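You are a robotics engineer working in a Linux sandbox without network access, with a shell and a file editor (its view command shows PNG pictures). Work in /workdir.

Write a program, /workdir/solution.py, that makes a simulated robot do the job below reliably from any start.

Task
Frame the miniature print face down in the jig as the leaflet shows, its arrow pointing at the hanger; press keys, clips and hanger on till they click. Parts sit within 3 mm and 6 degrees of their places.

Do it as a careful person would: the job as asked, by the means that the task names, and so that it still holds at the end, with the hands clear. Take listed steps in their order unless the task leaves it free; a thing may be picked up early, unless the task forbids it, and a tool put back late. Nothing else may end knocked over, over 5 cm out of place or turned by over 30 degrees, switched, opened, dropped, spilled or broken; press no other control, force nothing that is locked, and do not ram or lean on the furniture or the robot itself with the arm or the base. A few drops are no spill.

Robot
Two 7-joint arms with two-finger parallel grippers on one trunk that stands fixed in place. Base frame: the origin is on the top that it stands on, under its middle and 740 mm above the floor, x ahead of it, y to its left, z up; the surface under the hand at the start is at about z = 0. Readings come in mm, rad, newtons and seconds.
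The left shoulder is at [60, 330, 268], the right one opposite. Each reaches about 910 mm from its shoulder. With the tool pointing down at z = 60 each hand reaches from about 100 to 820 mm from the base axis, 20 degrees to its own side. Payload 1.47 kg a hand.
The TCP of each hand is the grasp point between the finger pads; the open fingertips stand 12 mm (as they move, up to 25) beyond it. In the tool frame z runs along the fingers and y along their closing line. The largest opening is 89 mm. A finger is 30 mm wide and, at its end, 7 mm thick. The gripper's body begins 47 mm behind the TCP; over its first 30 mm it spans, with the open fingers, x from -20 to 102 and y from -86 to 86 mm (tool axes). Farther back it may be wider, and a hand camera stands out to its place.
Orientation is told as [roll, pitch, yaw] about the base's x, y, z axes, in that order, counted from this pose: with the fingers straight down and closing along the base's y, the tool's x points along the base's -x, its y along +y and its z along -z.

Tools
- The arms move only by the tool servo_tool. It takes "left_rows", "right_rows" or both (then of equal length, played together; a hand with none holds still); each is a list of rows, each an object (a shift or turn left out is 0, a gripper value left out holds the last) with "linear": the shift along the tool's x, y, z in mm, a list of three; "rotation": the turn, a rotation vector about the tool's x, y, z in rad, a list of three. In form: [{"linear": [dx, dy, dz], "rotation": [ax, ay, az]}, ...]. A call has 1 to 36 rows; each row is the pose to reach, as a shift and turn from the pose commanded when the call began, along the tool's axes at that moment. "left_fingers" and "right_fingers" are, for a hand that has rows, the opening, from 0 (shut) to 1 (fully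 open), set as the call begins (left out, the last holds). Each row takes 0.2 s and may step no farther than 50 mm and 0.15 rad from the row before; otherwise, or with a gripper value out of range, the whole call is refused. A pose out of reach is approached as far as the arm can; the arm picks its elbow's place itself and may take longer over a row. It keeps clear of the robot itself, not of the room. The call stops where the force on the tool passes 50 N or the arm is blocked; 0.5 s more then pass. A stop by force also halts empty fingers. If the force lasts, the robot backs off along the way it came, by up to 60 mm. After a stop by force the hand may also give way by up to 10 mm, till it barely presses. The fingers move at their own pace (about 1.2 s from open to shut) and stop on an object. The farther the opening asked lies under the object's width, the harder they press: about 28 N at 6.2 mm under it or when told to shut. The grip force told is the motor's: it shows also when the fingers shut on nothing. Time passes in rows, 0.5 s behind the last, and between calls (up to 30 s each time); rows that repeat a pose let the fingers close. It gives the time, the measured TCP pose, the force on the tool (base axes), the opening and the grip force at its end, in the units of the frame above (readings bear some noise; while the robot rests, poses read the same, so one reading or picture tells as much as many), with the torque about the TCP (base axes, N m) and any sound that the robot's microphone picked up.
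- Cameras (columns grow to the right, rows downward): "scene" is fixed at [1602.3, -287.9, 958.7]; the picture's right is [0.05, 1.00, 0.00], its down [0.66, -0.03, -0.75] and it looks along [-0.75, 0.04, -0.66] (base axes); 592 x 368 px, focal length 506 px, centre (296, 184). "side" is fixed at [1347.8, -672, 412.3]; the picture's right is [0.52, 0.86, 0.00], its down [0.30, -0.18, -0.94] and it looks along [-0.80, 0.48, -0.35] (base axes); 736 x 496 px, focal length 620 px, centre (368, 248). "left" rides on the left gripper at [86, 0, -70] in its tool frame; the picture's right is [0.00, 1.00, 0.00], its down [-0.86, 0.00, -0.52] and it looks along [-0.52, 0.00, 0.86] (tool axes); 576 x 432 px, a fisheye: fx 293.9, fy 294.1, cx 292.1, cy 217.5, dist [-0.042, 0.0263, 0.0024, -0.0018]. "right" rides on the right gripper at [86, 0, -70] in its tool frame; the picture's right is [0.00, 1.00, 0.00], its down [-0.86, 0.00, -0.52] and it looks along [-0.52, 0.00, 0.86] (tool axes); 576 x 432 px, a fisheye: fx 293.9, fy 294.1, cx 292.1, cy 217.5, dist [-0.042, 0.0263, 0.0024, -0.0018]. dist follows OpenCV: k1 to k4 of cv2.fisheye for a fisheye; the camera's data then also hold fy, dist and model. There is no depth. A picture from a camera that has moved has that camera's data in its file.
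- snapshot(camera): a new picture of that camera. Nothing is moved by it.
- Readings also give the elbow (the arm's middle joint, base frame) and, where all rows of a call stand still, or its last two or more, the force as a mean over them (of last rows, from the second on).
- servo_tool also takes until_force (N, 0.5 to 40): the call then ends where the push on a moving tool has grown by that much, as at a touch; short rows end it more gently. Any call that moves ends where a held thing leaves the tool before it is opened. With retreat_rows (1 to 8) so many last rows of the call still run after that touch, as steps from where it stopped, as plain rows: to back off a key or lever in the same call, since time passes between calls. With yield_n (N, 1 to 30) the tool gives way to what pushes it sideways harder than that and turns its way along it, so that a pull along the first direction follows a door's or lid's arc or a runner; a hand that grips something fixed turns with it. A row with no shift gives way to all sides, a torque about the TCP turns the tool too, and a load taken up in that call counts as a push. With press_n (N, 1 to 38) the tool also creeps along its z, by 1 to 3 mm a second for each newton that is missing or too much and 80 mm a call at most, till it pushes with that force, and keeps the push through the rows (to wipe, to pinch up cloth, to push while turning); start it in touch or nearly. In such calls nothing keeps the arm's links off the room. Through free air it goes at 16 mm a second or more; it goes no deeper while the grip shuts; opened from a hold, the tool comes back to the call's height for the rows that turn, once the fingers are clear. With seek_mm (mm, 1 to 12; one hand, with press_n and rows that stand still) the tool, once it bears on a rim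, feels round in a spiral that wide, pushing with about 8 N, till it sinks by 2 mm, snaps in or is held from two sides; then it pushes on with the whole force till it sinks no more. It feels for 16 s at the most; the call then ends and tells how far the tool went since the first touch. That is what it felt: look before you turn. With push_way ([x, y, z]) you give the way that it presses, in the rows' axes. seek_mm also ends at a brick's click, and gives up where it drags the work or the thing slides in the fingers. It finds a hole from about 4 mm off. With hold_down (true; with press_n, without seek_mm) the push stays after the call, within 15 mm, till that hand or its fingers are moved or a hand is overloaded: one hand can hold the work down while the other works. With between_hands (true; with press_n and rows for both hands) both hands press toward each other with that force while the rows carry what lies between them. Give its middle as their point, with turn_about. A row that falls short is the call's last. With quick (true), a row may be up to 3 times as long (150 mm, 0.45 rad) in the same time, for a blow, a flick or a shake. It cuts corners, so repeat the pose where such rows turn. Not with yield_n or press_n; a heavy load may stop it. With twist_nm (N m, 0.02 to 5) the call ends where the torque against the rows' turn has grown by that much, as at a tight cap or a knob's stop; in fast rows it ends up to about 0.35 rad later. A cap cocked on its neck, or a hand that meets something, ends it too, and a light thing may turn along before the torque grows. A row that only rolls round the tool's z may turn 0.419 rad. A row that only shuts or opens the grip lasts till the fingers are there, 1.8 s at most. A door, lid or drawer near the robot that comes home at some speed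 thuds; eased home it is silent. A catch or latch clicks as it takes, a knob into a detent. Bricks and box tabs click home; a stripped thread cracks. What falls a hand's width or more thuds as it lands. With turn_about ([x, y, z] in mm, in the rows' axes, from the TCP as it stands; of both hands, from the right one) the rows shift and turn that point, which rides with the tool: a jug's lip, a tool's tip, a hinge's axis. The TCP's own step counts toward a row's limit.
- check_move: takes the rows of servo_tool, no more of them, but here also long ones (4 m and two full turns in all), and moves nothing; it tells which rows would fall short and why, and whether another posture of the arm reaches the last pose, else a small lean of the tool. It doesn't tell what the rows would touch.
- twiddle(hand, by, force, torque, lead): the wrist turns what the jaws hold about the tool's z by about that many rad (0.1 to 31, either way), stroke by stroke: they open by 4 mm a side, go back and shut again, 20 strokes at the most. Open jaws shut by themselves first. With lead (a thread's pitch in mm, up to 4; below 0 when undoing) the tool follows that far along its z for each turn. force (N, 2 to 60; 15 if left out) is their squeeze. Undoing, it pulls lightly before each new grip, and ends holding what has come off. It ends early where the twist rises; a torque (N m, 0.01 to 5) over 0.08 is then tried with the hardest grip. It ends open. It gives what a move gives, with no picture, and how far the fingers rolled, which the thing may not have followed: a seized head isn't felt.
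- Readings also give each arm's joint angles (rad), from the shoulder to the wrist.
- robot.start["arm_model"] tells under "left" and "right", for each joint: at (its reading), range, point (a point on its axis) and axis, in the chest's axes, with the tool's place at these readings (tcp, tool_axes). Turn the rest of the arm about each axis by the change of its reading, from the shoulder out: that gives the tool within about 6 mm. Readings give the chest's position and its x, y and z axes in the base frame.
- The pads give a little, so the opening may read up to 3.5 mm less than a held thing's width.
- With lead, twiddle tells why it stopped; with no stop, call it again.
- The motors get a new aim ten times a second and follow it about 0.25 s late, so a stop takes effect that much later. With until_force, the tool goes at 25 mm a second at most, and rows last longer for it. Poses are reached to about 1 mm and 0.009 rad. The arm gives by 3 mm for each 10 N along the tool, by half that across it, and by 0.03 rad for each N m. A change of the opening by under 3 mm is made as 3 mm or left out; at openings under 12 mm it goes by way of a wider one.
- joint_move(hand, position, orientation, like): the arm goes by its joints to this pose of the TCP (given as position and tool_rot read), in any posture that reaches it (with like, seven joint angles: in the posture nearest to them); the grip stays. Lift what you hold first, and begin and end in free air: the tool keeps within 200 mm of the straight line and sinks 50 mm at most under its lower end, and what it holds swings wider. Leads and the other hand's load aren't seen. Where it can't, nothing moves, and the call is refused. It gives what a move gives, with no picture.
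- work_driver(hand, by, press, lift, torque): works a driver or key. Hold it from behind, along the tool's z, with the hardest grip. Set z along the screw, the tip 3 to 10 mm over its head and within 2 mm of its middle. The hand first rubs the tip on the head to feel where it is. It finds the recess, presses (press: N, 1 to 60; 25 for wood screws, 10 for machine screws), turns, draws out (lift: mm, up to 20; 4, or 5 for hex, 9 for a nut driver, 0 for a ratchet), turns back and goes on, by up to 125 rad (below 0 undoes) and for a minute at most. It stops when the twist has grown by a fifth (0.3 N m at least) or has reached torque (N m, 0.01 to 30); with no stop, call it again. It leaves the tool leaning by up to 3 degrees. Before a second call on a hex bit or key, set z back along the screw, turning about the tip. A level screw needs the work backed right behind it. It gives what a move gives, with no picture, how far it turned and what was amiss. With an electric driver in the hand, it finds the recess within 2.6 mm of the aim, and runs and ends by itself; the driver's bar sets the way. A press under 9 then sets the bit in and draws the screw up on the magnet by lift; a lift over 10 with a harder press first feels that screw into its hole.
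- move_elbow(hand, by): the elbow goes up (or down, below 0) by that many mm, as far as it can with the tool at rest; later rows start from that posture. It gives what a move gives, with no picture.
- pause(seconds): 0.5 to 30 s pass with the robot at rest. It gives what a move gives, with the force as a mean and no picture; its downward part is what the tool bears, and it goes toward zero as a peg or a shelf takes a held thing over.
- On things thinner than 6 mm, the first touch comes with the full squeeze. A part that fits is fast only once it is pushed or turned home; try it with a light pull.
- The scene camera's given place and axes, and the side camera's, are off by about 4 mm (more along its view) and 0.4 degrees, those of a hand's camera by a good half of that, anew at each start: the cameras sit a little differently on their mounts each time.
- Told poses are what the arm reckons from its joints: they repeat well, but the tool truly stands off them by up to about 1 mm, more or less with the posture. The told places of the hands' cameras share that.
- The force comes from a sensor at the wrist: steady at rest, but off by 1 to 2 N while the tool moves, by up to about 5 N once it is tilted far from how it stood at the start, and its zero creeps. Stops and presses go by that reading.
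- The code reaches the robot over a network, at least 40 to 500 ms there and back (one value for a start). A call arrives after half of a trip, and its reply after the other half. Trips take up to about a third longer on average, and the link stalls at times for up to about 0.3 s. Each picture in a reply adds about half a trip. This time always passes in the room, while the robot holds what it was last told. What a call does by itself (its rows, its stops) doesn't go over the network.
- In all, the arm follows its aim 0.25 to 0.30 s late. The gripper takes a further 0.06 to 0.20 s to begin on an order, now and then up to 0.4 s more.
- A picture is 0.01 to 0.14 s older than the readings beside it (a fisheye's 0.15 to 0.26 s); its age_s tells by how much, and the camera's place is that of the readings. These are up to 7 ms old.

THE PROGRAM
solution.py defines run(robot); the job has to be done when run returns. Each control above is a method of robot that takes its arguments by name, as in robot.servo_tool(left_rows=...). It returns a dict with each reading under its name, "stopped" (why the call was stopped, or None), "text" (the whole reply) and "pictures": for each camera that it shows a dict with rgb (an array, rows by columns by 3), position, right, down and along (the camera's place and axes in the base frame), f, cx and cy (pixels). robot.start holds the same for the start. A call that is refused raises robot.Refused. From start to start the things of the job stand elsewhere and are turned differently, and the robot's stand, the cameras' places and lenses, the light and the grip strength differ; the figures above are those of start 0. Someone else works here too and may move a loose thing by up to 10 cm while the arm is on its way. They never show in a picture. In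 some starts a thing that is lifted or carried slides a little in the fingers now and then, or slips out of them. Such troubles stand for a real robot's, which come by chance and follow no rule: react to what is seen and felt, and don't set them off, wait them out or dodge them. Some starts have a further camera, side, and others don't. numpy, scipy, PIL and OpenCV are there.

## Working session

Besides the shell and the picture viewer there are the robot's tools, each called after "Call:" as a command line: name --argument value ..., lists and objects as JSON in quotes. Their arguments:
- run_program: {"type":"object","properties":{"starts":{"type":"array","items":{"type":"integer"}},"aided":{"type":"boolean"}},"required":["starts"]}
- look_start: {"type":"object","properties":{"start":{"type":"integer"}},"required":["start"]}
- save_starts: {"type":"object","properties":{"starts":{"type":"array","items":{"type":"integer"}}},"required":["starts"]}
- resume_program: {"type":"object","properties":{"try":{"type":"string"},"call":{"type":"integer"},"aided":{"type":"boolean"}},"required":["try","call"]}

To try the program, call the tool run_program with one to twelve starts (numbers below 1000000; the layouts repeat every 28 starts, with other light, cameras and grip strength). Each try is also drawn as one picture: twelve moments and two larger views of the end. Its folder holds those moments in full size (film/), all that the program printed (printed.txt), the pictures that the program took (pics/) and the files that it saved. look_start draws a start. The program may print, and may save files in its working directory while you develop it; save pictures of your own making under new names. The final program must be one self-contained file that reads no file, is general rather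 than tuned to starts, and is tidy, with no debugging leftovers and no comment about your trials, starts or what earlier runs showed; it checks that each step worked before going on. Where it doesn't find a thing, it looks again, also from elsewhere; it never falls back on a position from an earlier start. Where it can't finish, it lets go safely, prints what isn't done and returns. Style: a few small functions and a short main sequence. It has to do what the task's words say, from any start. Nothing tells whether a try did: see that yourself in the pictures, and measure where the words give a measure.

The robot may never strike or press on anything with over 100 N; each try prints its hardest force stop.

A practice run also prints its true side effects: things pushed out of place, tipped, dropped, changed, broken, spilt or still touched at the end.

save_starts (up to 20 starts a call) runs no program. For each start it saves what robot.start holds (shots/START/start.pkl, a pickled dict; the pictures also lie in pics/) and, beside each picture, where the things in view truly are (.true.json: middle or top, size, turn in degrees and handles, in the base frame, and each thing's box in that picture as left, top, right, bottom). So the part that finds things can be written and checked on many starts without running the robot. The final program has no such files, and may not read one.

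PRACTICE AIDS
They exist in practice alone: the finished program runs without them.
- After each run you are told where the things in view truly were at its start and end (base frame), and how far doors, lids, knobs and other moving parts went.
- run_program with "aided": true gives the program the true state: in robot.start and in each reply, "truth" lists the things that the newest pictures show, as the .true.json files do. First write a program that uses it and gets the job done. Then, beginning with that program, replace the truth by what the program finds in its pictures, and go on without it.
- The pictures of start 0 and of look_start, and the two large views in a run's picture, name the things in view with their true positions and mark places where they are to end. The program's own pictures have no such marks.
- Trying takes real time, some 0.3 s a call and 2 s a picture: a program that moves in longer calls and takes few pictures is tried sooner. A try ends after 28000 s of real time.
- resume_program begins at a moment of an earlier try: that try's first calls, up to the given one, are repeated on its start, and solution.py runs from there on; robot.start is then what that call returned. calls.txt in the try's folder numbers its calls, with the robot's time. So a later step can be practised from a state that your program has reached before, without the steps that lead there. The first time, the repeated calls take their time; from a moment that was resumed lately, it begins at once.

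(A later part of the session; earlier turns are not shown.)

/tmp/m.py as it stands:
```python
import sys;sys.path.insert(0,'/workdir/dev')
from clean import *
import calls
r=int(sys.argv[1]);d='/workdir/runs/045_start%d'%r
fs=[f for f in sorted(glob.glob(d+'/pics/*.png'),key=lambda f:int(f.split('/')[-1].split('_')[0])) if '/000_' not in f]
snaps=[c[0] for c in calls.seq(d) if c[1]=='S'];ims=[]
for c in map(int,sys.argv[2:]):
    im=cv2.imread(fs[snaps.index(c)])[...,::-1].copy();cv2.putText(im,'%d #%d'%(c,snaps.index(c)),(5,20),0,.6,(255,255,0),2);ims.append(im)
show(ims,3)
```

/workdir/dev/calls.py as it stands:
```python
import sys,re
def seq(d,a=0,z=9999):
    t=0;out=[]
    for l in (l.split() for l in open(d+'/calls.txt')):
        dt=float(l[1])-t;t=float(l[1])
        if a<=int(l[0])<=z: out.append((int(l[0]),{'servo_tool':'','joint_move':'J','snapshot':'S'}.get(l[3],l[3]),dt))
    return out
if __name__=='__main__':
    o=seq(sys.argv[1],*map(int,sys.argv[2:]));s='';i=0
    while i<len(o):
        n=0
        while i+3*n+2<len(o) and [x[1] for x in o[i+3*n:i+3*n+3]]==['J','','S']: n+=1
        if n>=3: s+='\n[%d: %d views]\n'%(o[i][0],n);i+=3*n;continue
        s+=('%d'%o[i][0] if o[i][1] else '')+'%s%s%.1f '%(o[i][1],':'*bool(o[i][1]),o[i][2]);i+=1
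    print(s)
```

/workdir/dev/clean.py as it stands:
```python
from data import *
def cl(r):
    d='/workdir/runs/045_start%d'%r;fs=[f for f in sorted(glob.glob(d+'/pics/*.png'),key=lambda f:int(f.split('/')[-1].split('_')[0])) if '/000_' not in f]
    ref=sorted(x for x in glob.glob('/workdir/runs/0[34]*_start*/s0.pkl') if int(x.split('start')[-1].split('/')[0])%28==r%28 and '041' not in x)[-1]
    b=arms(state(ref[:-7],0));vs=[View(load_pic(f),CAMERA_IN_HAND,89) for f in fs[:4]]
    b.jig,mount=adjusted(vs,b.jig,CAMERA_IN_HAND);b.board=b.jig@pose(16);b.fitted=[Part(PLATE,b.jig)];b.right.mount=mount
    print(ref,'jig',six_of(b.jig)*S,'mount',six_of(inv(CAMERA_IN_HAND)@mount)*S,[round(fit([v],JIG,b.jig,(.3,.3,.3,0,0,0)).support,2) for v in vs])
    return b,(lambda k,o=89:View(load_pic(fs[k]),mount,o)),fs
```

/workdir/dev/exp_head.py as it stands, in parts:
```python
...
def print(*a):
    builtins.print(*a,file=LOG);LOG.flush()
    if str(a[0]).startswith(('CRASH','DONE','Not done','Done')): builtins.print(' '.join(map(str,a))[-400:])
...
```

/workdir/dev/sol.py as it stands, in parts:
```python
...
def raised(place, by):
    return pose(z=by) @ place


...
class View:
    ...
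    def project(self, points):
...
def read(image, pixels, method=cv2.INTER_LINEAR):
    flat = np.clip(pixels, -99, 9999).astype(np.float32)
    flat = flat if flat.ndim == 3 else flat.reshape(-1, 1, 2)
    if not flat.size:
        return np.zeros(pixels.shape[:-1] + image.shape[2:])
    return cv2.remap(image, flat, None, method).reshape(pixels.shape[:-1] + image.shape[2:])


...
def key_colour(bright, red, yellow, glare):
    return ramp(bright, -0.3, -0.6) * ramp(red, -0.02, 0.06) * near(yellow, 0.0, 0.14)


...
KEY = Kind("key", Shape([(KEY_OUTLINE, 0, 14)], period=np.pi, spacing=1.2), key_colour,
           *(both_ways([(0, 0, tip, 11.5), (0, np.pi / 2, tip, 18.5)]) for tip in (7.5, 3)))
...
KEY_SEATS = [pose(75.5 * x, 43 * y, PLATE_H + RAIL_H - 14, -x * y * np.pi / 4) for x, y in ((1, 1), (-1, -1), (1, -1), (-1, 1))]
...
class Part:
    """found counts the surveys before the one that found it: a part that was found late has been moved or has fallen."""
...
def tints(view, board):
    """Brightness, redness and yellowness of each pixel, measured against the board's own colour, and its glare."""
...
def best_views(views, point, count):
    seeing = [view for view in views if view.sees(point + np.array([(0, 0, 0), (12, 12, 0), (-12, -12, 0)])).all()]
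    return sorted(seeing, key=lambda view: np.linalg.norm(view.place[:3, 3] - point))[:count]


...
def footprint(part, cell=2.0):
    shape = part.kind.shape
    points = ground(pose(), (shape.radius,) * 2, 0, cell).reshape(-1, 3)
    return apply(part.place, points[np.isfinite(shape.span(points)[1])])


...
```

View /tmp/a.png

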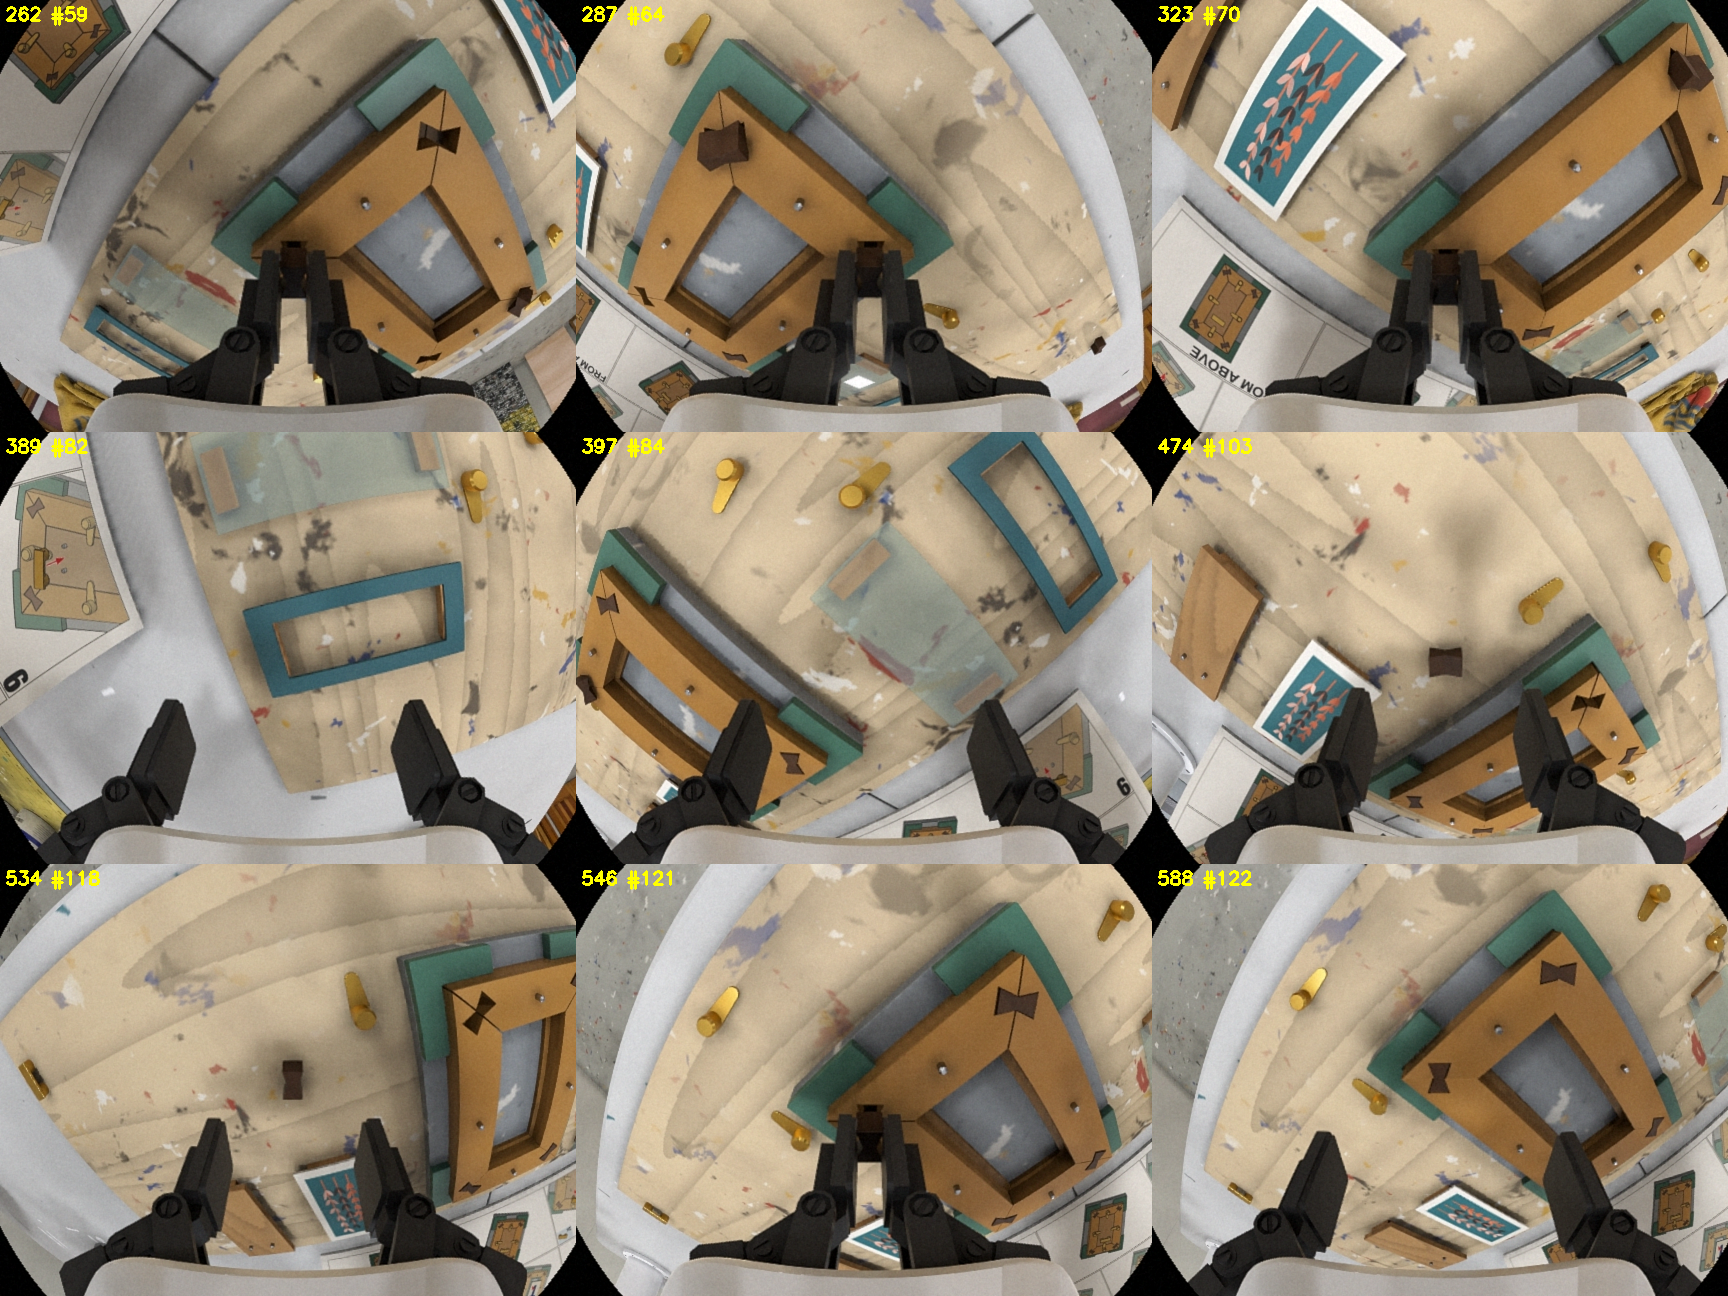

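```bash
cd /workdir/dev; python3 /workdir/dev/calls.py ../runs/045_start1010 857 2176 | cut -c1-260 | grep -v views | head -40; python3 /tmp/m.py 1010 592 597 610 622 641 646 668 745 860
```

```text
857J:6.8 1.6 2.5 860S:0.4 2.2 2.1 2.1 2.2 865S:0.3 1.4 867J:1.6 1.7 2.8 2.0 1.3 3.4 1.1 
1.3 908J:3.8 1.5 910S:0.4 1.3 912J:6.1 1.5 914S:0.4 8.8 916J:4.3 1.7 918S:0.3 1.4 920J:3.5 1.5 922S:0.4 1.4 924J:6.0 1.6 926S:0.4 9.9 928J:3.9 1.5 930S:0.3 1.7 932J:3.7 1.7 934S:0.4 1.3 936J:5.9 1.6 938S:0.3 10.9 940J:3.4 2.5 942S:0.4 1.3 944J:3.6 1.5 946S:0.4
1.6 1033J:3.6 1.9 1035S:0.4 1.3 1037J:6.0 1.4 1039S:0.4 10.3 1041J:3.4 1.7 1043S:0.4 1.6 1045J:3.8 1.7 1047S:0.4 1.5 1049J:6.2 1.8 1051S:0.4 9.8 1053J:3.3 1.6 1055S:0.6 1.3 1057J:3.6 1.5 1059S:0.4 1.3 1061J:6.0 1.6 1063S:0.4 9.9 1065J:2.7 1.5 1067S:0.4 1.3 106
1.3 1228J:3.6 1.5 1230S:0.4 1.3 1232J:6.0 1.5 1234S:0.4 9.6 1236J:3.6 1.6 1238S:0.4 1.4 1240J:3.5 1.5 1242S:0.4 1.3 1244J:5.9 1.6 1246S:0.4 9.8 1248J:3.8 1.5 1250S:0.5 1.6 1252J:3.7 1.7 1254S:0.5 1.3 1256J:6.0 1.5 1258S:0.4 10.1 1260J:3.3 1.8 1262S:0.4 1.6 126
1.4 1285J:3.8 1.5 1287S:0.4 1.3 1289J:6.0 1.5 1291S:0.5 8.1 1293J:3.5 1.6 1295S:0.4 1.3 1297J:3.6 1.5 1299S:0.4 1.3 1301J:6.0 1.6 1303S:0.3 10.0 1305J:4.1 1.5 1307S:0.4 1.4 1309J:3.5 1.6 1311S:0.3 1.4 1313J:6.0 1.6 1315S:0.4 9.3 1317J:3.6 1.6 1319S:0.3 1.4 132
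1.4 1367J:3.6 1.5 1369S:0.4 1.3 1371J:6.0 1.6 1373S:0.4 9.2 1375J:3.9 1.5 1377S:0.4 1.7 1379J:3.7 1.7 1381S:0.4 1.4 1383J:5.9 1.6 1385S:0.4 9.9 1387J:3.2 1.8 1389S:0.4 1.4 1391J:3.6 1.5 1393S:0.5 1.3 1395J:6.0 1.6 1397S:0.3 9.2 1399J:3.6 1.5 1401S:0.4 1.3 1403
1.4 1424J:3.5 1.6 1426S:0.4 1.3 1428J:6.1 1.5 1430S:0.5 9.1 1432J:3.1 1.5 1434S:0.5 1.4 1436J:3.8 1.5 1438S:0.4 1.3 1440J:6.1 1.5 1442S:0.4 10.4 1.3 1.6 1.5 1.5 
1.6 1482J:3.7 1.7 1484S:0.4 1.5 1486J:5.9 1.6 1488S:0.4 9.2 1490J:3.1 1.8 1492S:0.4 1.4 1494J:3.6 1.5 1496S:0.4 1.3 1498J:6.1 1.5 1500S:0.4 9.6 
1.3 1515J:3.5 1.7 1517S:0.4 1.3 1519J:6.1 1.5 1521S:0.3 9.2 1523J:4.7 1.6 1525S:0.5 2.3 1527J:3.8 1.7 1529S:0.4 1.4 1531J:5.9 1.6 1533S:0.4 10.3 1535J:3.5 1.7 1537S:0.4 1.6 1539J:3.7 1.7 1541S:0.4 1.5 1543J:6.2 1.7 1545S:0.4 9.5 1547J:2.6 1.6 1549S:0.4 1.3 155
1.4 1621J:3.5 1.6 1623S:0.3 1.4 1625J:6.0 1.5 1627S:0.4 9.9 1629J:3.0 1.5 1631S:0.4 1.3 1633J:3.6 1.5 1635S:0.4 1.6 1637J:6.1 1.5 1639S:0.4 10.1 1641J:4.4 1.5 1643S:0.4 1.7 1645J:3.6 2.0 1647S:0.3 1.4 1649J:6.0 2.4 1651S:0.3 9.6 
12.4 1.1 1.5 1.5 1.6 
1.7 1701J:3.6 1.7 1703S:0.5 1.3 1705J:6.0 1.5 1707S:0.3 10.4 1709J:3.4 1.8 1711S:0.4 1.6 1713J:3.7 1.8 1715S:0.4 1.5 1717J:6.2 1.7 1719S:0.4 10.4 
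1.3 1734J:3.6 1.6 1736S:0.4 1.3 1738J:6.0 1.7 1740S:0.3 9.2 1742J:3.8 1.5 1744S:0.4 1.6 1746J:3.7 1.7 1748S:0.4 1.4 1750J:5.9 1.6 1752S:0.4 10.1 1754J:3.4 1.7 1756S:0.5 1.5 1758J:3.7 1.8 1760S:0.4 1.6 1762J:6.2 1.8 1764S:0.3 10.3 1766J:3.4 1.5 1768S:0.4 1.4 17
1.6 1840J:3.7 1.7 1842S:0.5 1.4 1844J:5.9 1.5 1846S:0.4 8.8 1848J:3.1 1.8 1850S:0.3 1.3 1852J:3.5 1.6 1854S:0.4 1.3 1856J:6.0 1.6 1858S:0.4 8.9 1860J:3.8 1.5 1862S:0.3 1.3 1864J:3.6 1.5 1866S:0.5 1.3 1868J:6.0 1.6 1870S:0.5 8.3 1872J:3.9 1.5 1874S:0.4 1.7 1876
1.6 1909J:3.6 1.8 1911S:0.4 1.6 1913J:6.1 1.8 1915S:0.4 8.3 1917J:2.9 1.5 1919S:0.5 1.3 1921J:3.6 1.5 1923S:0.4 1.3 1925J:6.0 1.5 1927S:0.4 8.4 1929J:2.8 1.5 1931S:0.4 1.3 1933J:3.8 1.6 1935S:0.4 1.3 1937J:5.8 1.6 1939S:0.4 9.2 1.4 1.5 1.5 1.5 
1.6 1979J:3.7 1.7 1981S:0.4 1.4 1983J:5.8 1.6 1985S:0.5 8.2 
1.4 2000J:3.5 1.8 2002S:0.4 1.4 2004J:6.1 1.5 2006S:0.4 9.0 2008J:3.0 1.5 2010S:0.5 1.3 2012J:3.9 1.6 2014S:0.4 1.3 2016J:6.1 1.6 2018S:0.3 11.1 1.4 1.5 1.6 1.5 
1.3 2058J:3.6 1.5 2060S:0.3 1.4 2062J:6.0 1.5 2064S:0.5 9.2 2066J:3.6 1.6 2068S:0.3 1.4 2070J:3.6 1.5 2072S:0.4 1.3 2074J:6.1 1.5 2076S:0.5 8.8 2078J:3.9 1.6 2080S:0.5 1.6 2082J:3.7 1.7 2084S:0.3 1.6 2086J:5.9 1.6 2088S:0.4 8.4 2090J:3.4 1.7 2092S:0.4 1.6 2094
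1.3 2115J:3.5 1.6 2117S:0.3 1.3 2119J:6.1 1.5 2121S:0.4 9.4 2123J:2.6 1.6 2125S:0.4 1.3 2127J:3.9 1.5 2129S:0.4 1.5 2131J:5.8 1.5 2133S:0.3 8.8 2135J:4.1 1.5 2137S:0.4 1.3 2139J:3.6 1.5 2141S:0.4 1.3 2143J:6.0 1.6 2145S:0.4 8.3 2147J:4.1 1.6 2149S:0.4 1.3 2151
```

View /tmp/a.png

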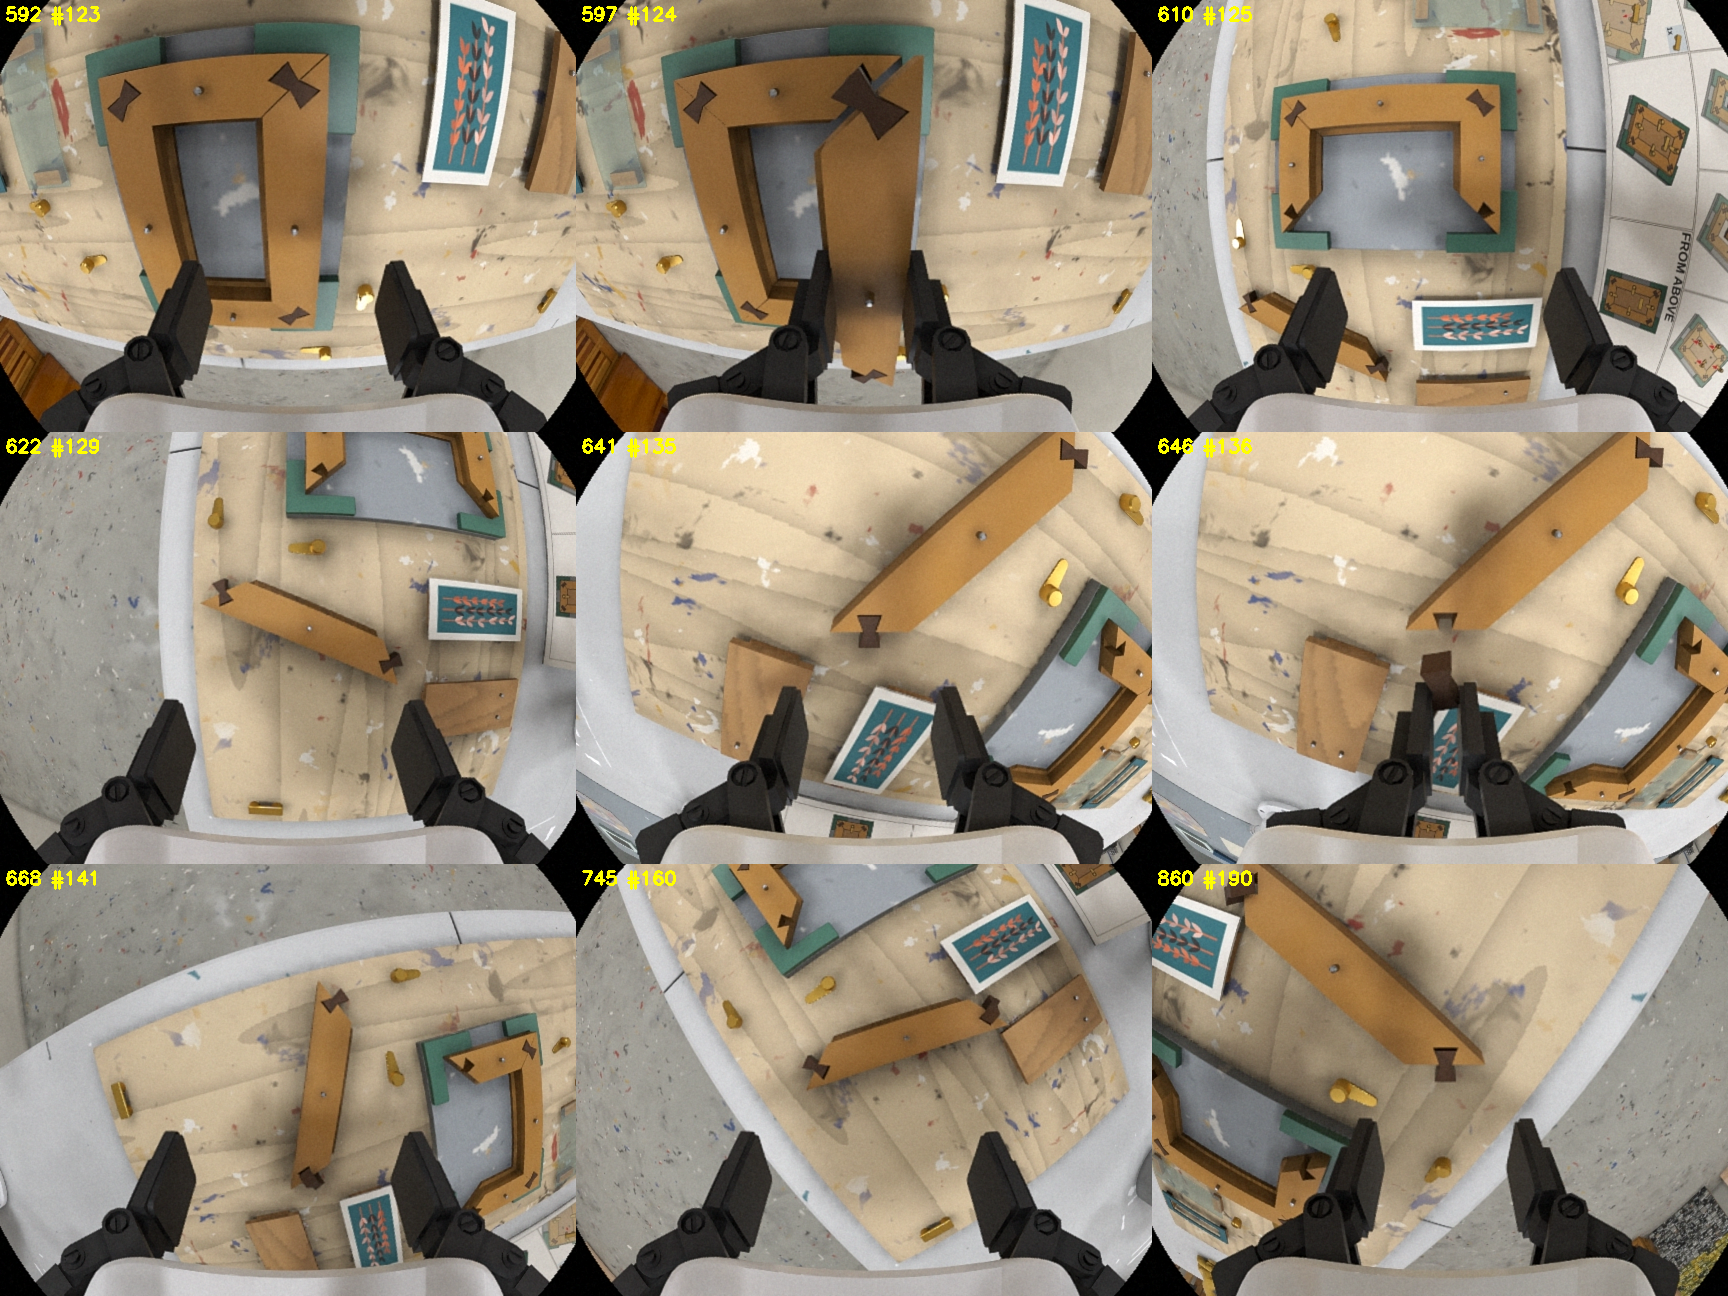

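```bash
cd /workdir/dev; python3 - <<'E'
import calls
o=calls.seq('../runs/045_start1010',857,2176);s='';i=0
k=[x[1] for x in o]
while i<len(o):
    if k[i:i+3]==['J','','S']: s+='v';i+=3;continue
    if k[i:i+4]==['','J','','S']: s+='w';i+=4;continue
    s+=' '+('%d'%o[i][0] if o[i][1] else '')+'%s%s%.1f '%(o[i][1],':'*bool(o[i][1]),o[i][2]);i+=1
print(s)
E
```

```text
 857J:6.8  1.6  2.5  860S:0.4  2.2  2.1  2.1  2.2  865S:0.3  1.4  867J:1.6  1.7  2.8  2.0  1.3  3.4 wvvvvvvvvvvwwwwwwwwwwwwwwwwwwww 15.6  1.2  989J:3.0  1.5  2.7  1.3  1.3  2.7  1.1  1.2  3.9 wvvvvvvvvvvwwwwwwwwwwwwwwwwwwwwwww 9.8  1125J:7.2  1.5  2.0  1128S:0.4  2.2  2.1  2.3  2.2  1133S:0.4 w 1.4  1.5  1140S:0.3  1.5  2.0  1.4  2.2  1.3  1.8  1.4  2.5  1149S:0.4  1150J:6.9  1.5  2.6  1153S:0.3  2.1  2.2  2.3  2.1  1158S:0.4 w 1.4  1.5  1165S:0.4  1.4  1.5  1168S:0.4  1.4  1.5  1171S:0.4  1.9  2.4  2.1  1.8  1.1  1177J:2.0  1.6  3.8  1180S:0.3  2.1  2.2  2.3  2.1  1185S:0.5  1.5  1187J:2.6  2.5  2.7  2.0  1.3  2.4 wvvvvvvvvvvwwwwwwwwwwwwvvvwwwwwwwwwww 10.1  1.3  1.5  1.6 wvvvvvvvvvvwwwwwwwwwwwwvvvwwwww 10.4  1.3  1.6  1.5 wvvvvvvvvvvwwwwwwvvvwwwwwwwwwwwwwwwww 10.1  1.3  1.6  1.5 wvvvvvvvvvvwwwwwwwwwvv 12.4  1.1  1.5  1.5 wvvvvvvvvvvwwwwwwvvvwwwwwwwwwwwwwwwww 10.4  1.3  1.6  1.5 wvvvvvvvvvvwwwwwwwwwwwwwwwvvvwwwwwwww 9.2  1.4  1.5  1.5 wvvvvvvvvvvwwwvvvwwwww 11.1  1.4  1.5  1.6 wvvvvvvvvvvwwwwwwwwwwwwvvvwwwwwwwwwwwwww 9.4  1.4  1.5  1.6 
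```

```bash
cd /workdir/dev; python3 /tmp/m.py 1010 865 1128 1133 1149 1153 1171 1180 1185 1196 2>&1 || python3 /tmp/m.py 1010 865 1128 1133 1149 1153 1171 1180 1185 1199
```

```text
(no output)
```

View /tmp/a.png

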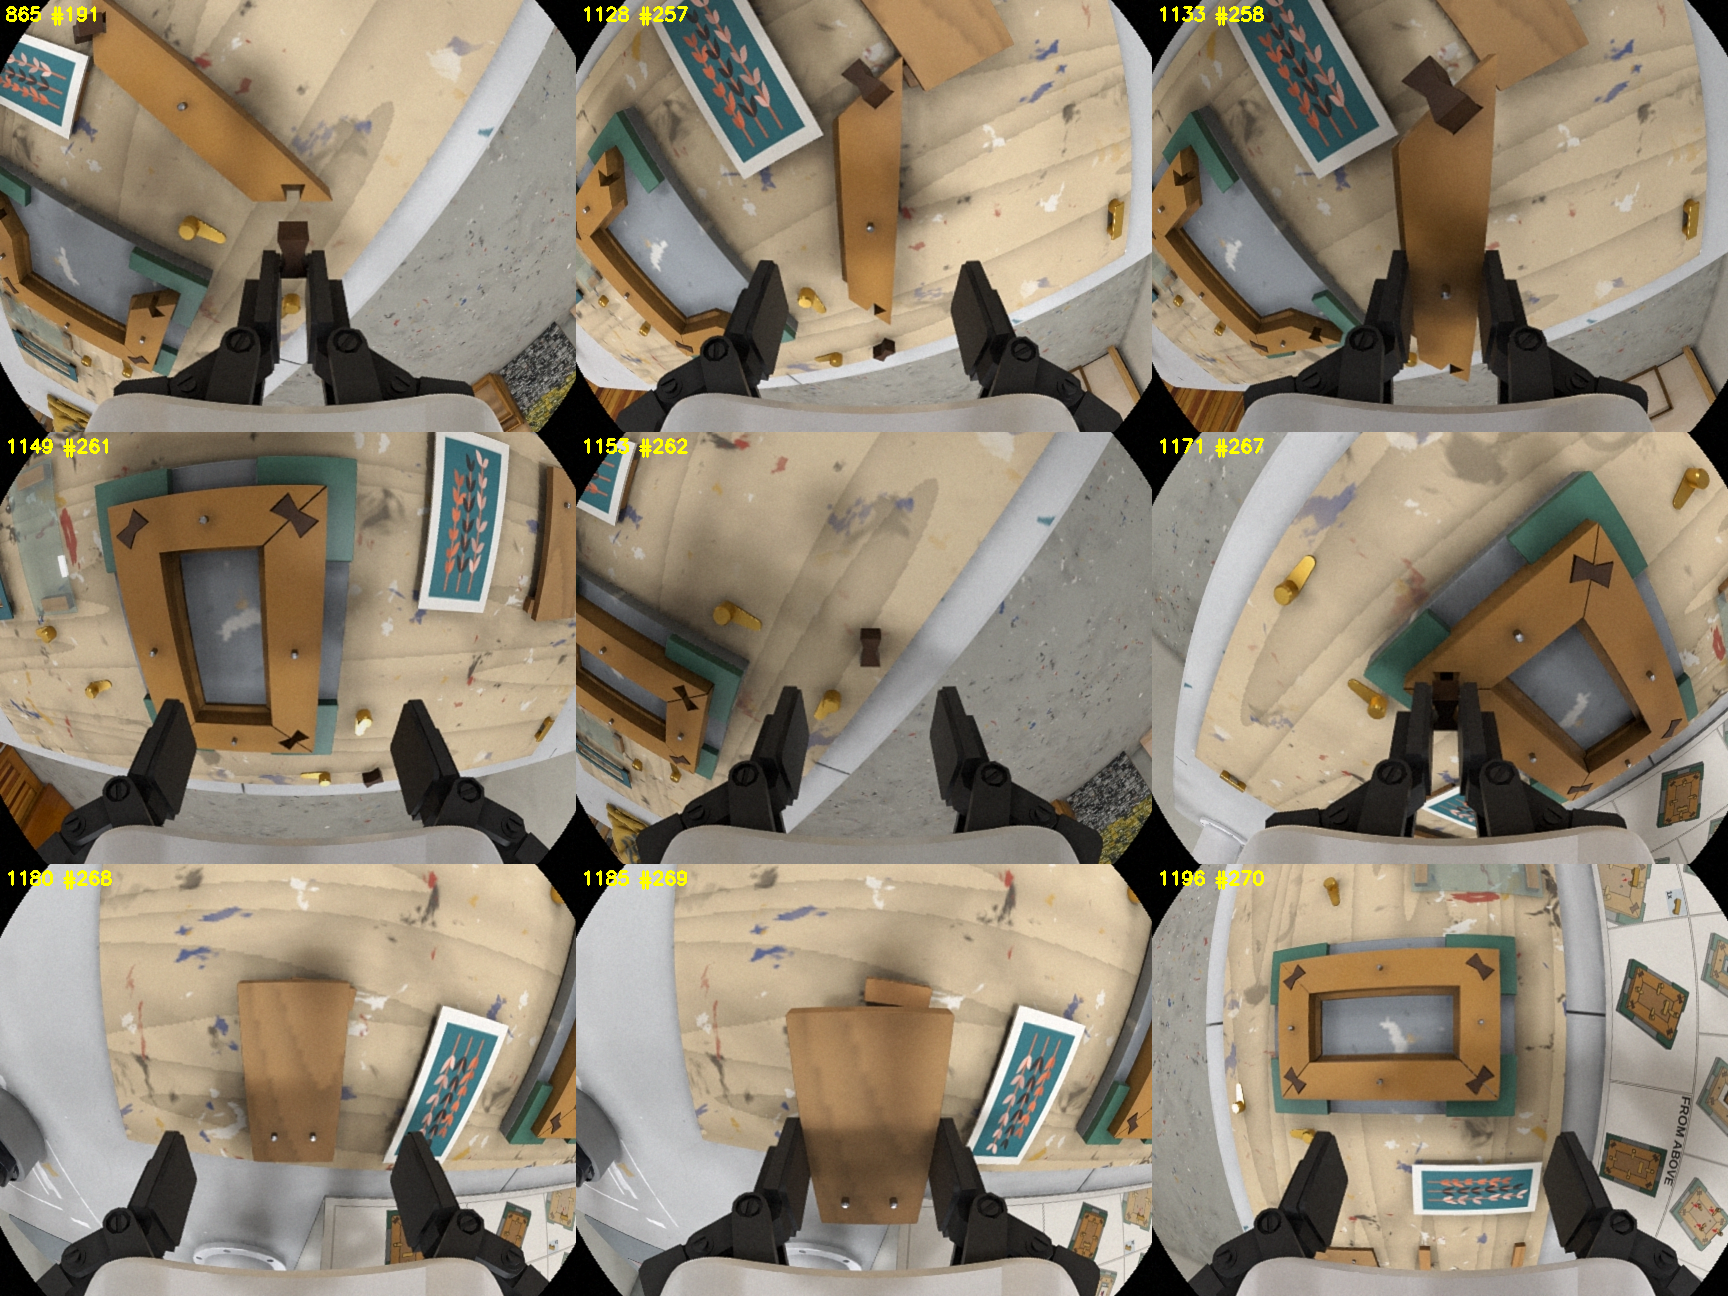

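```bash
cd /workdir/dev; cat > /tmp/p.py <<'E'
import sys;sys.path.insert(0,'/workdir/dev')
from clean import *
import calls
def surveys(r):
    o=calls.seq('/workdir/runs/045_start%d'%r);k=[x[1] for x in o];snaps=[c[0] for c in o if c[1]=='S'];i=0;out=[]
    while i<len(o):
        n=0
        while k[i+3*n:i+3*n+3]==['J','','S']: n+=1
        if n>=9: out.append((o[i][0],snaps.index(o[i+2][0])));i+=3*n
        else: i+=1
    return out
for r in (1010,1002,1001,1005,1007,1009,1011):
    b,get,fs=cl(r)
    for c,k in surveys(r)[1:14]:
        vs=[get(j) for j in range(k,k+10)];row=[]
        for s in KEY_SEATS:
            top=b.jig@s;pts=footprint(Part(KEY,raised(top,14)),1.0)
            row.append(np.array([read(key_colour(*tints(v,b.board)),v.project(pts)).mean() for v in best_views(vs,pts.mean(0),3)]))
        print(r,c,*row)
E
time python3 /tmp/p.py 2>&1 | grep -v jig
```

```text
1010 61 [0. 0. 0.] [0. 0. 0.] [0. 0. 0.] [0. 0. 0.]
1010 353 [0.71 0.75 0.49] [0.7  0.79 0.62] [0.74 0.74 0.63] [0.71 0.68 0.76]
1010 429 [0.3  0.01 0.  ] [0.64 0.76 0.48] [0.75 0.83 0.72] [0.68 0.66 0.61]
1010 489 [0.57 0.   0.  ] [0.87 0.66 0.69] [0.92 0.74 0.8 ] [0.7  0.65 0.79]
1010 608 [0.05 0.06 0.06] [0.68 0.79 0.57] [0.71 0.74 0.67] [0.04 0.07 0.06]
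1010 654 [0.07 0.09 0.07] [0.75 0.6  0.39] [0.74 0.66 0.85] [0.05 0.07 0.  ]
1010 731 [0.03 0.07 0.  ] [0.68 0.81 0.61] [0.69 0.68 0.65] [0.03 0.06 0.06]
1010 874 [0.04 0.06 0.06] [0.63 0.76 0.5 ] [0.7  0.75 0.68] [0.03 0.05 0.06]
1010 999 [0.29 0.06 0.05] [0.89 0.65 0.68] [0.84 0.72 0.83] [0.07 0.06 0.15]
1010 1194 [0.58 0.66 0.81] [0.66 0.76 0.59] [0.73 0.8  0.67] [0.71 0.7  0.81]
1010 1333 [0.65 0.85 0.52] [0.73 0.65 0.41] [0.79 0.66 0.86] [0.79 0.61 0.41]
1010 1448 [0.63 0.64 0.57] [0.68 0.78 0.58] [0.72 0.7  0.64] [0.71 0.69 0.73]
1010 1587 [0.56 0.85 0.59] [0.63 0.74 0.46] [0.73 0.8  0.68] [0.67 0.68 0.61]
1002 93 [0. 0. 0.] [0.08 0.04 0.07] [0.03 0.06 0.11] [0. 0. 0.]
1002 132 [0. 0. 0.] [0.05 0.05 0.03] [0.05 0.12 0.04] [0. 0. 0.]
1002 274 [0.4 0.  0. ] [0.   0.02 0.  ] [0.05 0.05 0.  ] [0.22 0.   0.  ]
1002 350 [0.85 0.74 0.71] [0.35 0.   0.  ] [0.46 0.06 0.03] [0.54 0.   0.  ]
1002 429 [0.72 0.73 0.81] [0.72 0.7  0.64] [0.03 0.05 0.  ] [0.11 0.   0.01]
1002 506 [0.72 0.85 0.65] [0.69 0.68 0.47] [0.67 0.6  0.77] [0.08 0.   0.  ]
1002 560 [0.7  0.76 0.67] [0.68 0.66 0.61] [0.66 0.68 0.6 ] [0.42 0.   0.  ]
1002 613 [0.7 0.8 0.7] [0.67 0.68 0.58] [0.64 0.71 0.61] [0.17 0.   0.  ]
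1002 666 [0.8  0.75 0.64] [0.74 0.69 0.66] [0.77 0.7  0.77] [0.52 0.   0.  ]
1002 725 [0.68 0.73 0.77] [0.69 0.66 0.63] [0.67 0.69 0.63] [0.38 0.   0.01]
1002 772 [0.74 0.84 0.63] [0.69 0.68 0.46] [0.67 0.63 0.77] [0.07 0.   0.  ]
1002 892 [0.72 0.75 0.64] [0.74 0.8  0.65] [0.69 0.71 0.63] [0.68 0.67 0.77]
1002 934 [0.74 0.85 0.68] [0.71 0.79 0.61] [0.71 0.81 0.63] [0.63 0.59 0.52]
1001 134 [0.06 0.07 0.04] [0.08 0.03 0.08] [0.04 0.07 0.12] [0.11 0.06 0.06]
1001 762 [0.67 0.66 0.56] [0.72 0.79 0.6 ] [0.7  0.67 0.6 ] [0.65 0.62 0.79]
1005 345 [0.68 0.85 0.6 ] [0.75 0.68 0.4 ] [0.78 0.64 0.81] [0.74 0.59 0.39]
1005 389 [0.7  0.72 0.62] [0.74 0.79 0.6 ] [0.69 0.7  0.62] [0.66 0.65 0.79]
1005 458 [0.63 0.82 0.66] [0.69 0.77 0.56] [0.72 0.8  0.66] [0.68 0.64 0.57]
1005 503 [0.85 0.69 0.73] [0.88 0.72 0.72] [0.87 0.72 0.79] [0.7  0.64 0.69]
1007 225 [0.65 0.85 0.55] [0.01 0.   0.  ] [0.03 0.   0.21] [0.05 0.   0.  ]
1007 555 [0.67 0.67 0.57] [0.71 0.76 0.55] [0.59 0.63 0.58] [0.57 0.59 0.76]
1009 393 [0.69 0.83 0.61] [0.72 0.66 0.42] [0.79 0.67 0.84] [0.74 0.57 0.85]
1009 440 [0.7  0.7  0.63] [0.72 0.77 0.63] [0.67 0.69 0.6 ] [0.64 0.66 0.78]
1009 601 [0.64 0.81 0.63] [0.68 0.72 0.5 ] [0.67 0.73 0.65] [0.66 0.62 0.52]
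1009 660 [0.84 0.68 0.7 ] [0.86 0.68 0.73] [0.84 0.69 0.76] [0.67 0.65 0.68]
1009 839 [0.66 0.66 0.8 ] [0.76 0.8  0.66] [0.72 0.78 0.66] [0.67 0.67 0.85]
1009 883 [0.68 0.82 0.58] [0.75 0.69 0.45] [0.78 0.65 0.84] [0.72 0.57 0.84]
1009 918 [0.67 0.67 0.61] [0.76 0.81 0.68] [0.69 0.72 0.61] [0.65 0.66 0.8 ]
1009 953 [0.64 0.83 0.64] [0.72 0.74 0.54] [0.71 0.78 0.69] [0.66 0.63 0.53]
1009 988 [0.84 0.64 0.71] [0.89 0.72 0.76] [0.89 0.72 0.76] [0.66 0.64 0.66]
1009 1023 [0.67 0.67 0.8 ] [0.75 0.79 0.68] [0.69 0.78 0.66] [0.65 0.65 0.82]
1009 1058 [0.68 0.82 0.58] [0.77 0.69 0.45] [0.76 0.65 0.84] [0.75 0.57 0.85]
1011 89 [0. 0. 0.] [0.09 0.02 0.08] [0.04 0.05 0.1 ] [0. 0. 0.]
1011 458 [0.68 0.7  0.59] [0.71 0.77 0.59] [0.66 0.67 0.57] [0.64 0.64 0.8 ]
real	0m45.310s
user	1m9.093s
sys	0m0.884s
```

```bash
cd /workdir/dev; sed -n 85,204p p1_geom.py; sed -n 75,152p p2_view.py
```

```text
# ---------------------------------------------------------------- shapes

def box(half_x, half_y, x=0.0, y=0.0):
    return np.array([(1, 1), (-1, 1), (-1, -1), (1, -1)]) * (half_x, half_y) + (x, y)


def disc(radius, x=0.0, y=0.0):
    angles = np.arange(20) * np.pi / 10
    return radius * np.c_[np.cos(angles), np.sin(angles)] + (x, y)


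class Shape:
    """A solid made of upright prisms (outline, bottom, top), less any holes right through it."""
    CELL = 0.2

    def __init__(self, prisms, holes=(), period=2 * np.pi, spacing=2.0, skip=lambda points: np.zeros(len(points), bool)):
        self.period = period
        self.prisms = [(self._anticlockwise(outline), low, high) for outline, low, high in prisms]
        self.holes = [(self._anticlockwise(outline)[::-1], low, high) for outline, low, high in holes]
        corners = np.vstack([outline for outline, _, _ in self.prisms])
        self.low, self.high = corners.min(0) - 1, corners.max(0) + 1
        self.height = max(high for _, _, high in self.prisms)
        self.radius = np.hypot(*corners.T).max()
        self._rasterise()
        edges = np.vstack([self._edges(*prism, spacing) for prism in self.prisms + self.holes])
        buried = self.contains(edges[:, :3] + 0.6 * (edges[:, 6:9] + edges[:, 9:]))
        self.edges = edges[~buried & ~skip(edges[:, :3])]

    @staticmethod
    def _anticlockwise(outline):
        outline = np.array(outline, float)
        return outline if cv2.contourArea(outline.astype(np.float32), True) > 0 else outline[::-1]

    def _rasterise(self):
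        size = tuple(((self.high - self.low) / self.CELL).astype(int)[::-1])
        self.under, self.top = np.full(size, np.inf, np.float32), np.full(size, -np.inf, np.float32)
        for outline, low, high in self.prisms:
            mask = np.zeros(size, np.uint8)
            for polygon, value in [(outline, 1)] + [(hole[0], 0) for hole in self.holes]:
                cv2.fillPoly(mask, [np.round((polygon - self.low) / self.CELL).astype(np.int32)], value)
            inside = cv2.erode(mask, np.ones((3, 3), np.uint8)) > 0
            self.under[inside] = np.minimum(self.under[inside], low)
            self.top[inside] = np.maximum(self.top[inside], high)

    @staticmethod
    def _edges(outline, low, high, spacing):
        """Rows of point, direction and the normals of the two faces that meet there."""
        sides = np.roll(outline, -1, 0) - outline
        lengths = np.hypot(*sides.T)
        along = np.c_[sides / lengths[:, None], np.zeros(len(sides))]
        out = np.cross(along, (0, 0, 1))
        shares = lambda length: (np.arange(max(1, int(length / spacing))) + 1) / (max(1, int(length / spacing)) + 1)
        rows = []
        for k, corner in enumerate(outline):
            for share, (z, up) in product(shares(lengths[k]), ((low, -1), (high, 1))):
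                rows.append(np.r_[corner + share * sides[k], z, along[k], out[k], 0, 0, up])
            for share in shares(high - low) if high - low > 3 else ():
                rows.append(np.r_[corner, low + share * (high - low), 0, 0, 1, out[k - 1], out[k]])
        return np.array(rows)

    def span(self, points):
        """Underside and top of the solid over each point."""
        cells = np.round((points[..., :2] - self.low) / self.CELL).astype(int)
        col, row = (np.clip(cells[..., k], 0, self.top.shape[1 - k] - 1) for k in (0, 1))
        return self.under[row, col], self.top[row, col]

    def contains(self, points):
        under, top = self.span(points)
        return (points[..., 2] > under - 0.01) & (points[..., 2] < top - 0.1)

    def hides(self, points, eye):
        """Which points (own frame) the solid hides from an eye above it."""
        rays = (eye - points) / np.maximum(eye[2] - points[:, 2:], 1)
        start = np.maximum(points[:, 2:] + 0.4, min(low for _, low, _ in self.prisms))
        heights = start + np.linspace(0, 1, 40) ** 1.5 * np.maximum(self.height - start, 0)
        return self.contains(points[:, None] + (heights - points[:, 2:])[..., None] * rays[:, None]).any(1)

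    def seen_edges(self, eye):
        points, _, first, second = np.split(self.edges, 4, axis=1)
        facing = [((eye - points) * normal).sum(1) > 0 for normal in (first, second)]
        faint = (self.edges[:, 5] == 1) | ((first * second).sum(1) > 0.9)
        edges = self.edges[np.where(faint, facing[0] ^ facing[1], facing[0] | facing[1])]
        return edges[~self.hides(edges[:, :3], eye)]

    def moved_edges(self, link):
        return np.c_[apply(link, self.edges[:, :3]), (self.edges[:, 3:].reshape(-1, 3) @ link[:3, :3].T).reshape(-1, 9)]

    def toppled(self, turn):
        """The same solid as it lies after such a turn."""
        points = apply(turn, self.edges[:, :3])
        size = np.ptp(points, axis=0)
        link = pose(*(-points.min(0) - size * (0.5, 0.5, 0))) @ turn
        shape = Shape([(box(*size[:2] / 2), 0, size[2])], spacing=100)
        rows, cols, levels = np.meshgrid(*map(np.arange, shape.top.shape), np.arange(0, size[2], 0.3), indexing="ij")
        grid = np.stack([cols * self.CELL + shape.low[0], rows * self.CELL + shape.low[1], levels], -1)
        inside = self.contains(apply(inv(link), grid))
        shape.under, shape.top = np.where(inside, levels, np.inf).min(2), np.where(inside, levels, -np.inf).max(2)
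        shape.edges = self.moved_edges(link)
        return shape


def rail_shape(half):
    """A mitred rail: pin in the middle, half a key pocket in each end, the lip on the +y side."""
    pocket = apply(pose(half - 14.9, -0.1, yaw=-3 * np.pi / 4),
                   [(0, 3.5, 0), (9.6, 6.25, 0), (9.6, -6.25, 0), (0, -3.5, 0)])[:, :2]
    end = np.vstack([(half, -15), pocket, (half - 30, 15)])
    lip = [(half - 30, 15), (half - 35, 20), (35 - half, 20), (30 - half, 15)]
    return Shape([(np.vstack([end, end[::-1] * (-1, 1)]), 0, RAIL_H), (lip, 0, LIP_H), (disc(2.2), RAIL_H, RAIL_H + 6)],
                 skip=lambda points: np.hypot(*points[:, :2].T) < 3)


def tip_depth(opening):
    """How far the fingertips stand beyond the TCP."""
    return np.interp(opening, [0, 12, 20, 30, 45, 55, 70, 89], [25.0, 25.3, 25.4, 25.2, 23.9, 22.2, 18.9, 12.4])


CORNERS = [(np.array([(91.4, 24.4), (91.4, 58.8), (50.5, 58.8), (50.5, 74.1), (106.7, 74.1), (106.7, 24.4)]) * signs,
            PLATE_H, PLATE_H + 8) for signs in product((1, -1), repeat=2)]
JIG_CORNERS = Shape(CORNERS, period=np.pi)
JIG = Shape([(box(106.7, 74.1), 0, PLATE_H)] + CORNERS, spacing=3, skip=lambda points: points[:, 2] < PLATE_H)
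    shown = view.sees(points)
    for other, where in others:
        shown &= ~other.hides(apply(inv(where), points), apply(inv(where), view.place[:3, 3]))
    edges, pixels = edges[shown], view.project(points[shown])
    along = view.project(apply(place, edges[:, :3] + 0.1 * edges[:, 3:6])) - pixels
    along /= np.linalg.norm(along, axis=1, keepdims=True) + 1e-9
    across = along[:, ::-1] * (1, -1)
    moves = np.diag([0.1] * 3 + [0.001] * 3)
    slopes = np.stack([((view.project(apply(place @ step(move), edges[:, :3])) - pixels) * across).sum(1) / move.sum()
                       for move in moves], 1)
    count = int(reach / SUBSTEP) + 4
    lines = pixels[:, None] + (np.arange(-count, count + 1) * SUBSTEP)[:, None] * across[:, None]
    colours = sum(read(view.rgb, lines + k * along[:, None], cv2.INTER_CUBIC) for k in (-1, 0, 1)) / 3
    strength = np.linalg.norm(gaussian_filter1d(colours, 0.6 / SUBSTEP, axis=1, order=1), axis=2) / SUBSTEP
    return strength * read(view.free, lines, cv2.INTER_NEAREST), slopes


def nearest_edges(strength, reach):
    """Offset in pixels of the likeliest edge in each profile, and its weight."""
    offsets = (np.arange(strength.shape[1]) - strength.shape[1] // 2) * SUBSTEP
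    left, middle, right = strength[:, :-2], strength[:, 1:-1], strength[:, 2:]
    peaks = (middle > left) & (middle >= right) & (np.minimum(left, right) > 0) & (abs(offsets[1:-1]) <= reach)
    merit = peaks * np.minimum(middle, 4 * CLEAR_EDGE) * np.exp(-(offsets[1:-1] / reach) ** 2)
    best = (np.arange(len(strength)), merit.argmax(1))
    bend = np.minimum(left[best] - 2 * middle[best] + right[best], -1e-6)
    found = offsets[best[1] + 1] + SUBSTEP * (left[best] - right[best]) / (2 * bend)
    return found * peaks[best], peaks[best] * np.clip(middle[best] / CLEAR_EDGE - 0.7, 0, 1)


def robust_solve(slopes, offsets, weights, reach, sigma, so_far=0.0):
    """The change that best explains the edge offsets, stray edges counting little, within a prior of sigma."""
    change = np.zeros(slopes.shape[1])
    for _ in range(4):
        trust = weights / (1 + ((offsets - slopes @ change) / (reach / 3)) ** 2)
        weighted = slopes.T * trust * min(1.0, 60 / max(weights.sum(), 1)) / 0.5 ** 2
        change = np.linalg.solve(weighted @ slopes + np.diag(sigma ** -2.0), weighted @ offsets - so_far / sigma ** 2)
    return change


@dataclass
class Fit:
    place: np.ndarray
    support: float = 0.0
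    count: int = 0


def fit(views, shape, guess, spread, others=()):
    """Moves the shape onto the edges in the views. spread: how far off the guess may be, per axis and turn."""
    spread = np.maximum(spread, 1e-5)

    def profiles(place, reach):
        found = [edge_profiles(view, shape, place, others, reach) for view in views]
        return np.vstack([strength for strength, _ in found]), np.vstack([slopes for _, slopes in found])

    strength, slopes = profiles(guess, 16) if views else ((), ())
    if len(strength) < 8:
        return Fit(guess)
    trials = np.vstack([np.zeros(6), TRIALS]) * spread
    columns = np.clip(np.round(trials @ slopes.T / SUBSTEP) + strength.shape[1] // 2, 0, strength.shape[1] - 1)
    softened = gaussian_filter1d(np.sqrt(np.minimum(strength, 5 * CLEAR_EDGE)), 1.0, axis=1)
    scores = softened[np.arange(len(strength)), columns.astype(int)].mean(1) - 0.02 * ((trials / spread) ** 2).sum(1)
    move = trials[scores.argmax()]
    for reach in (3.0, 2.0, 1.5, 1.5):
        strength, slopes = profiles(guess @ step(move), reach)
        offsets, weights = nearest_edges(strength, reach)
        change = robust_solve(slopes, offsets, weights, reach, spread / 2, move)
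        move = move + change
    agree = weights * (abs(offsets - slopes @ change) < 0.9)
    return Fit(guess @ step(move), agree.sum() / max(len(agree), 1), len(agree))


def narrowed(views, shape, seeds, spread, allowed=lambda place: True):
    """The best fits from many rough guesses, each tried again from where it ended."""
    fits = [fit(views, shape, seed, spread) for seed in seeds]
    for share in (0.8, 0.4):
        fits = sorted((found for found in fits if allowed(found.place)), key=lambda found: -found.support)[:10]
        fits = [max(found, fit(views, shape, found.place, np.multiply(share, spread)), key=lambda found: found.support) for found in fits]
    return fits
```

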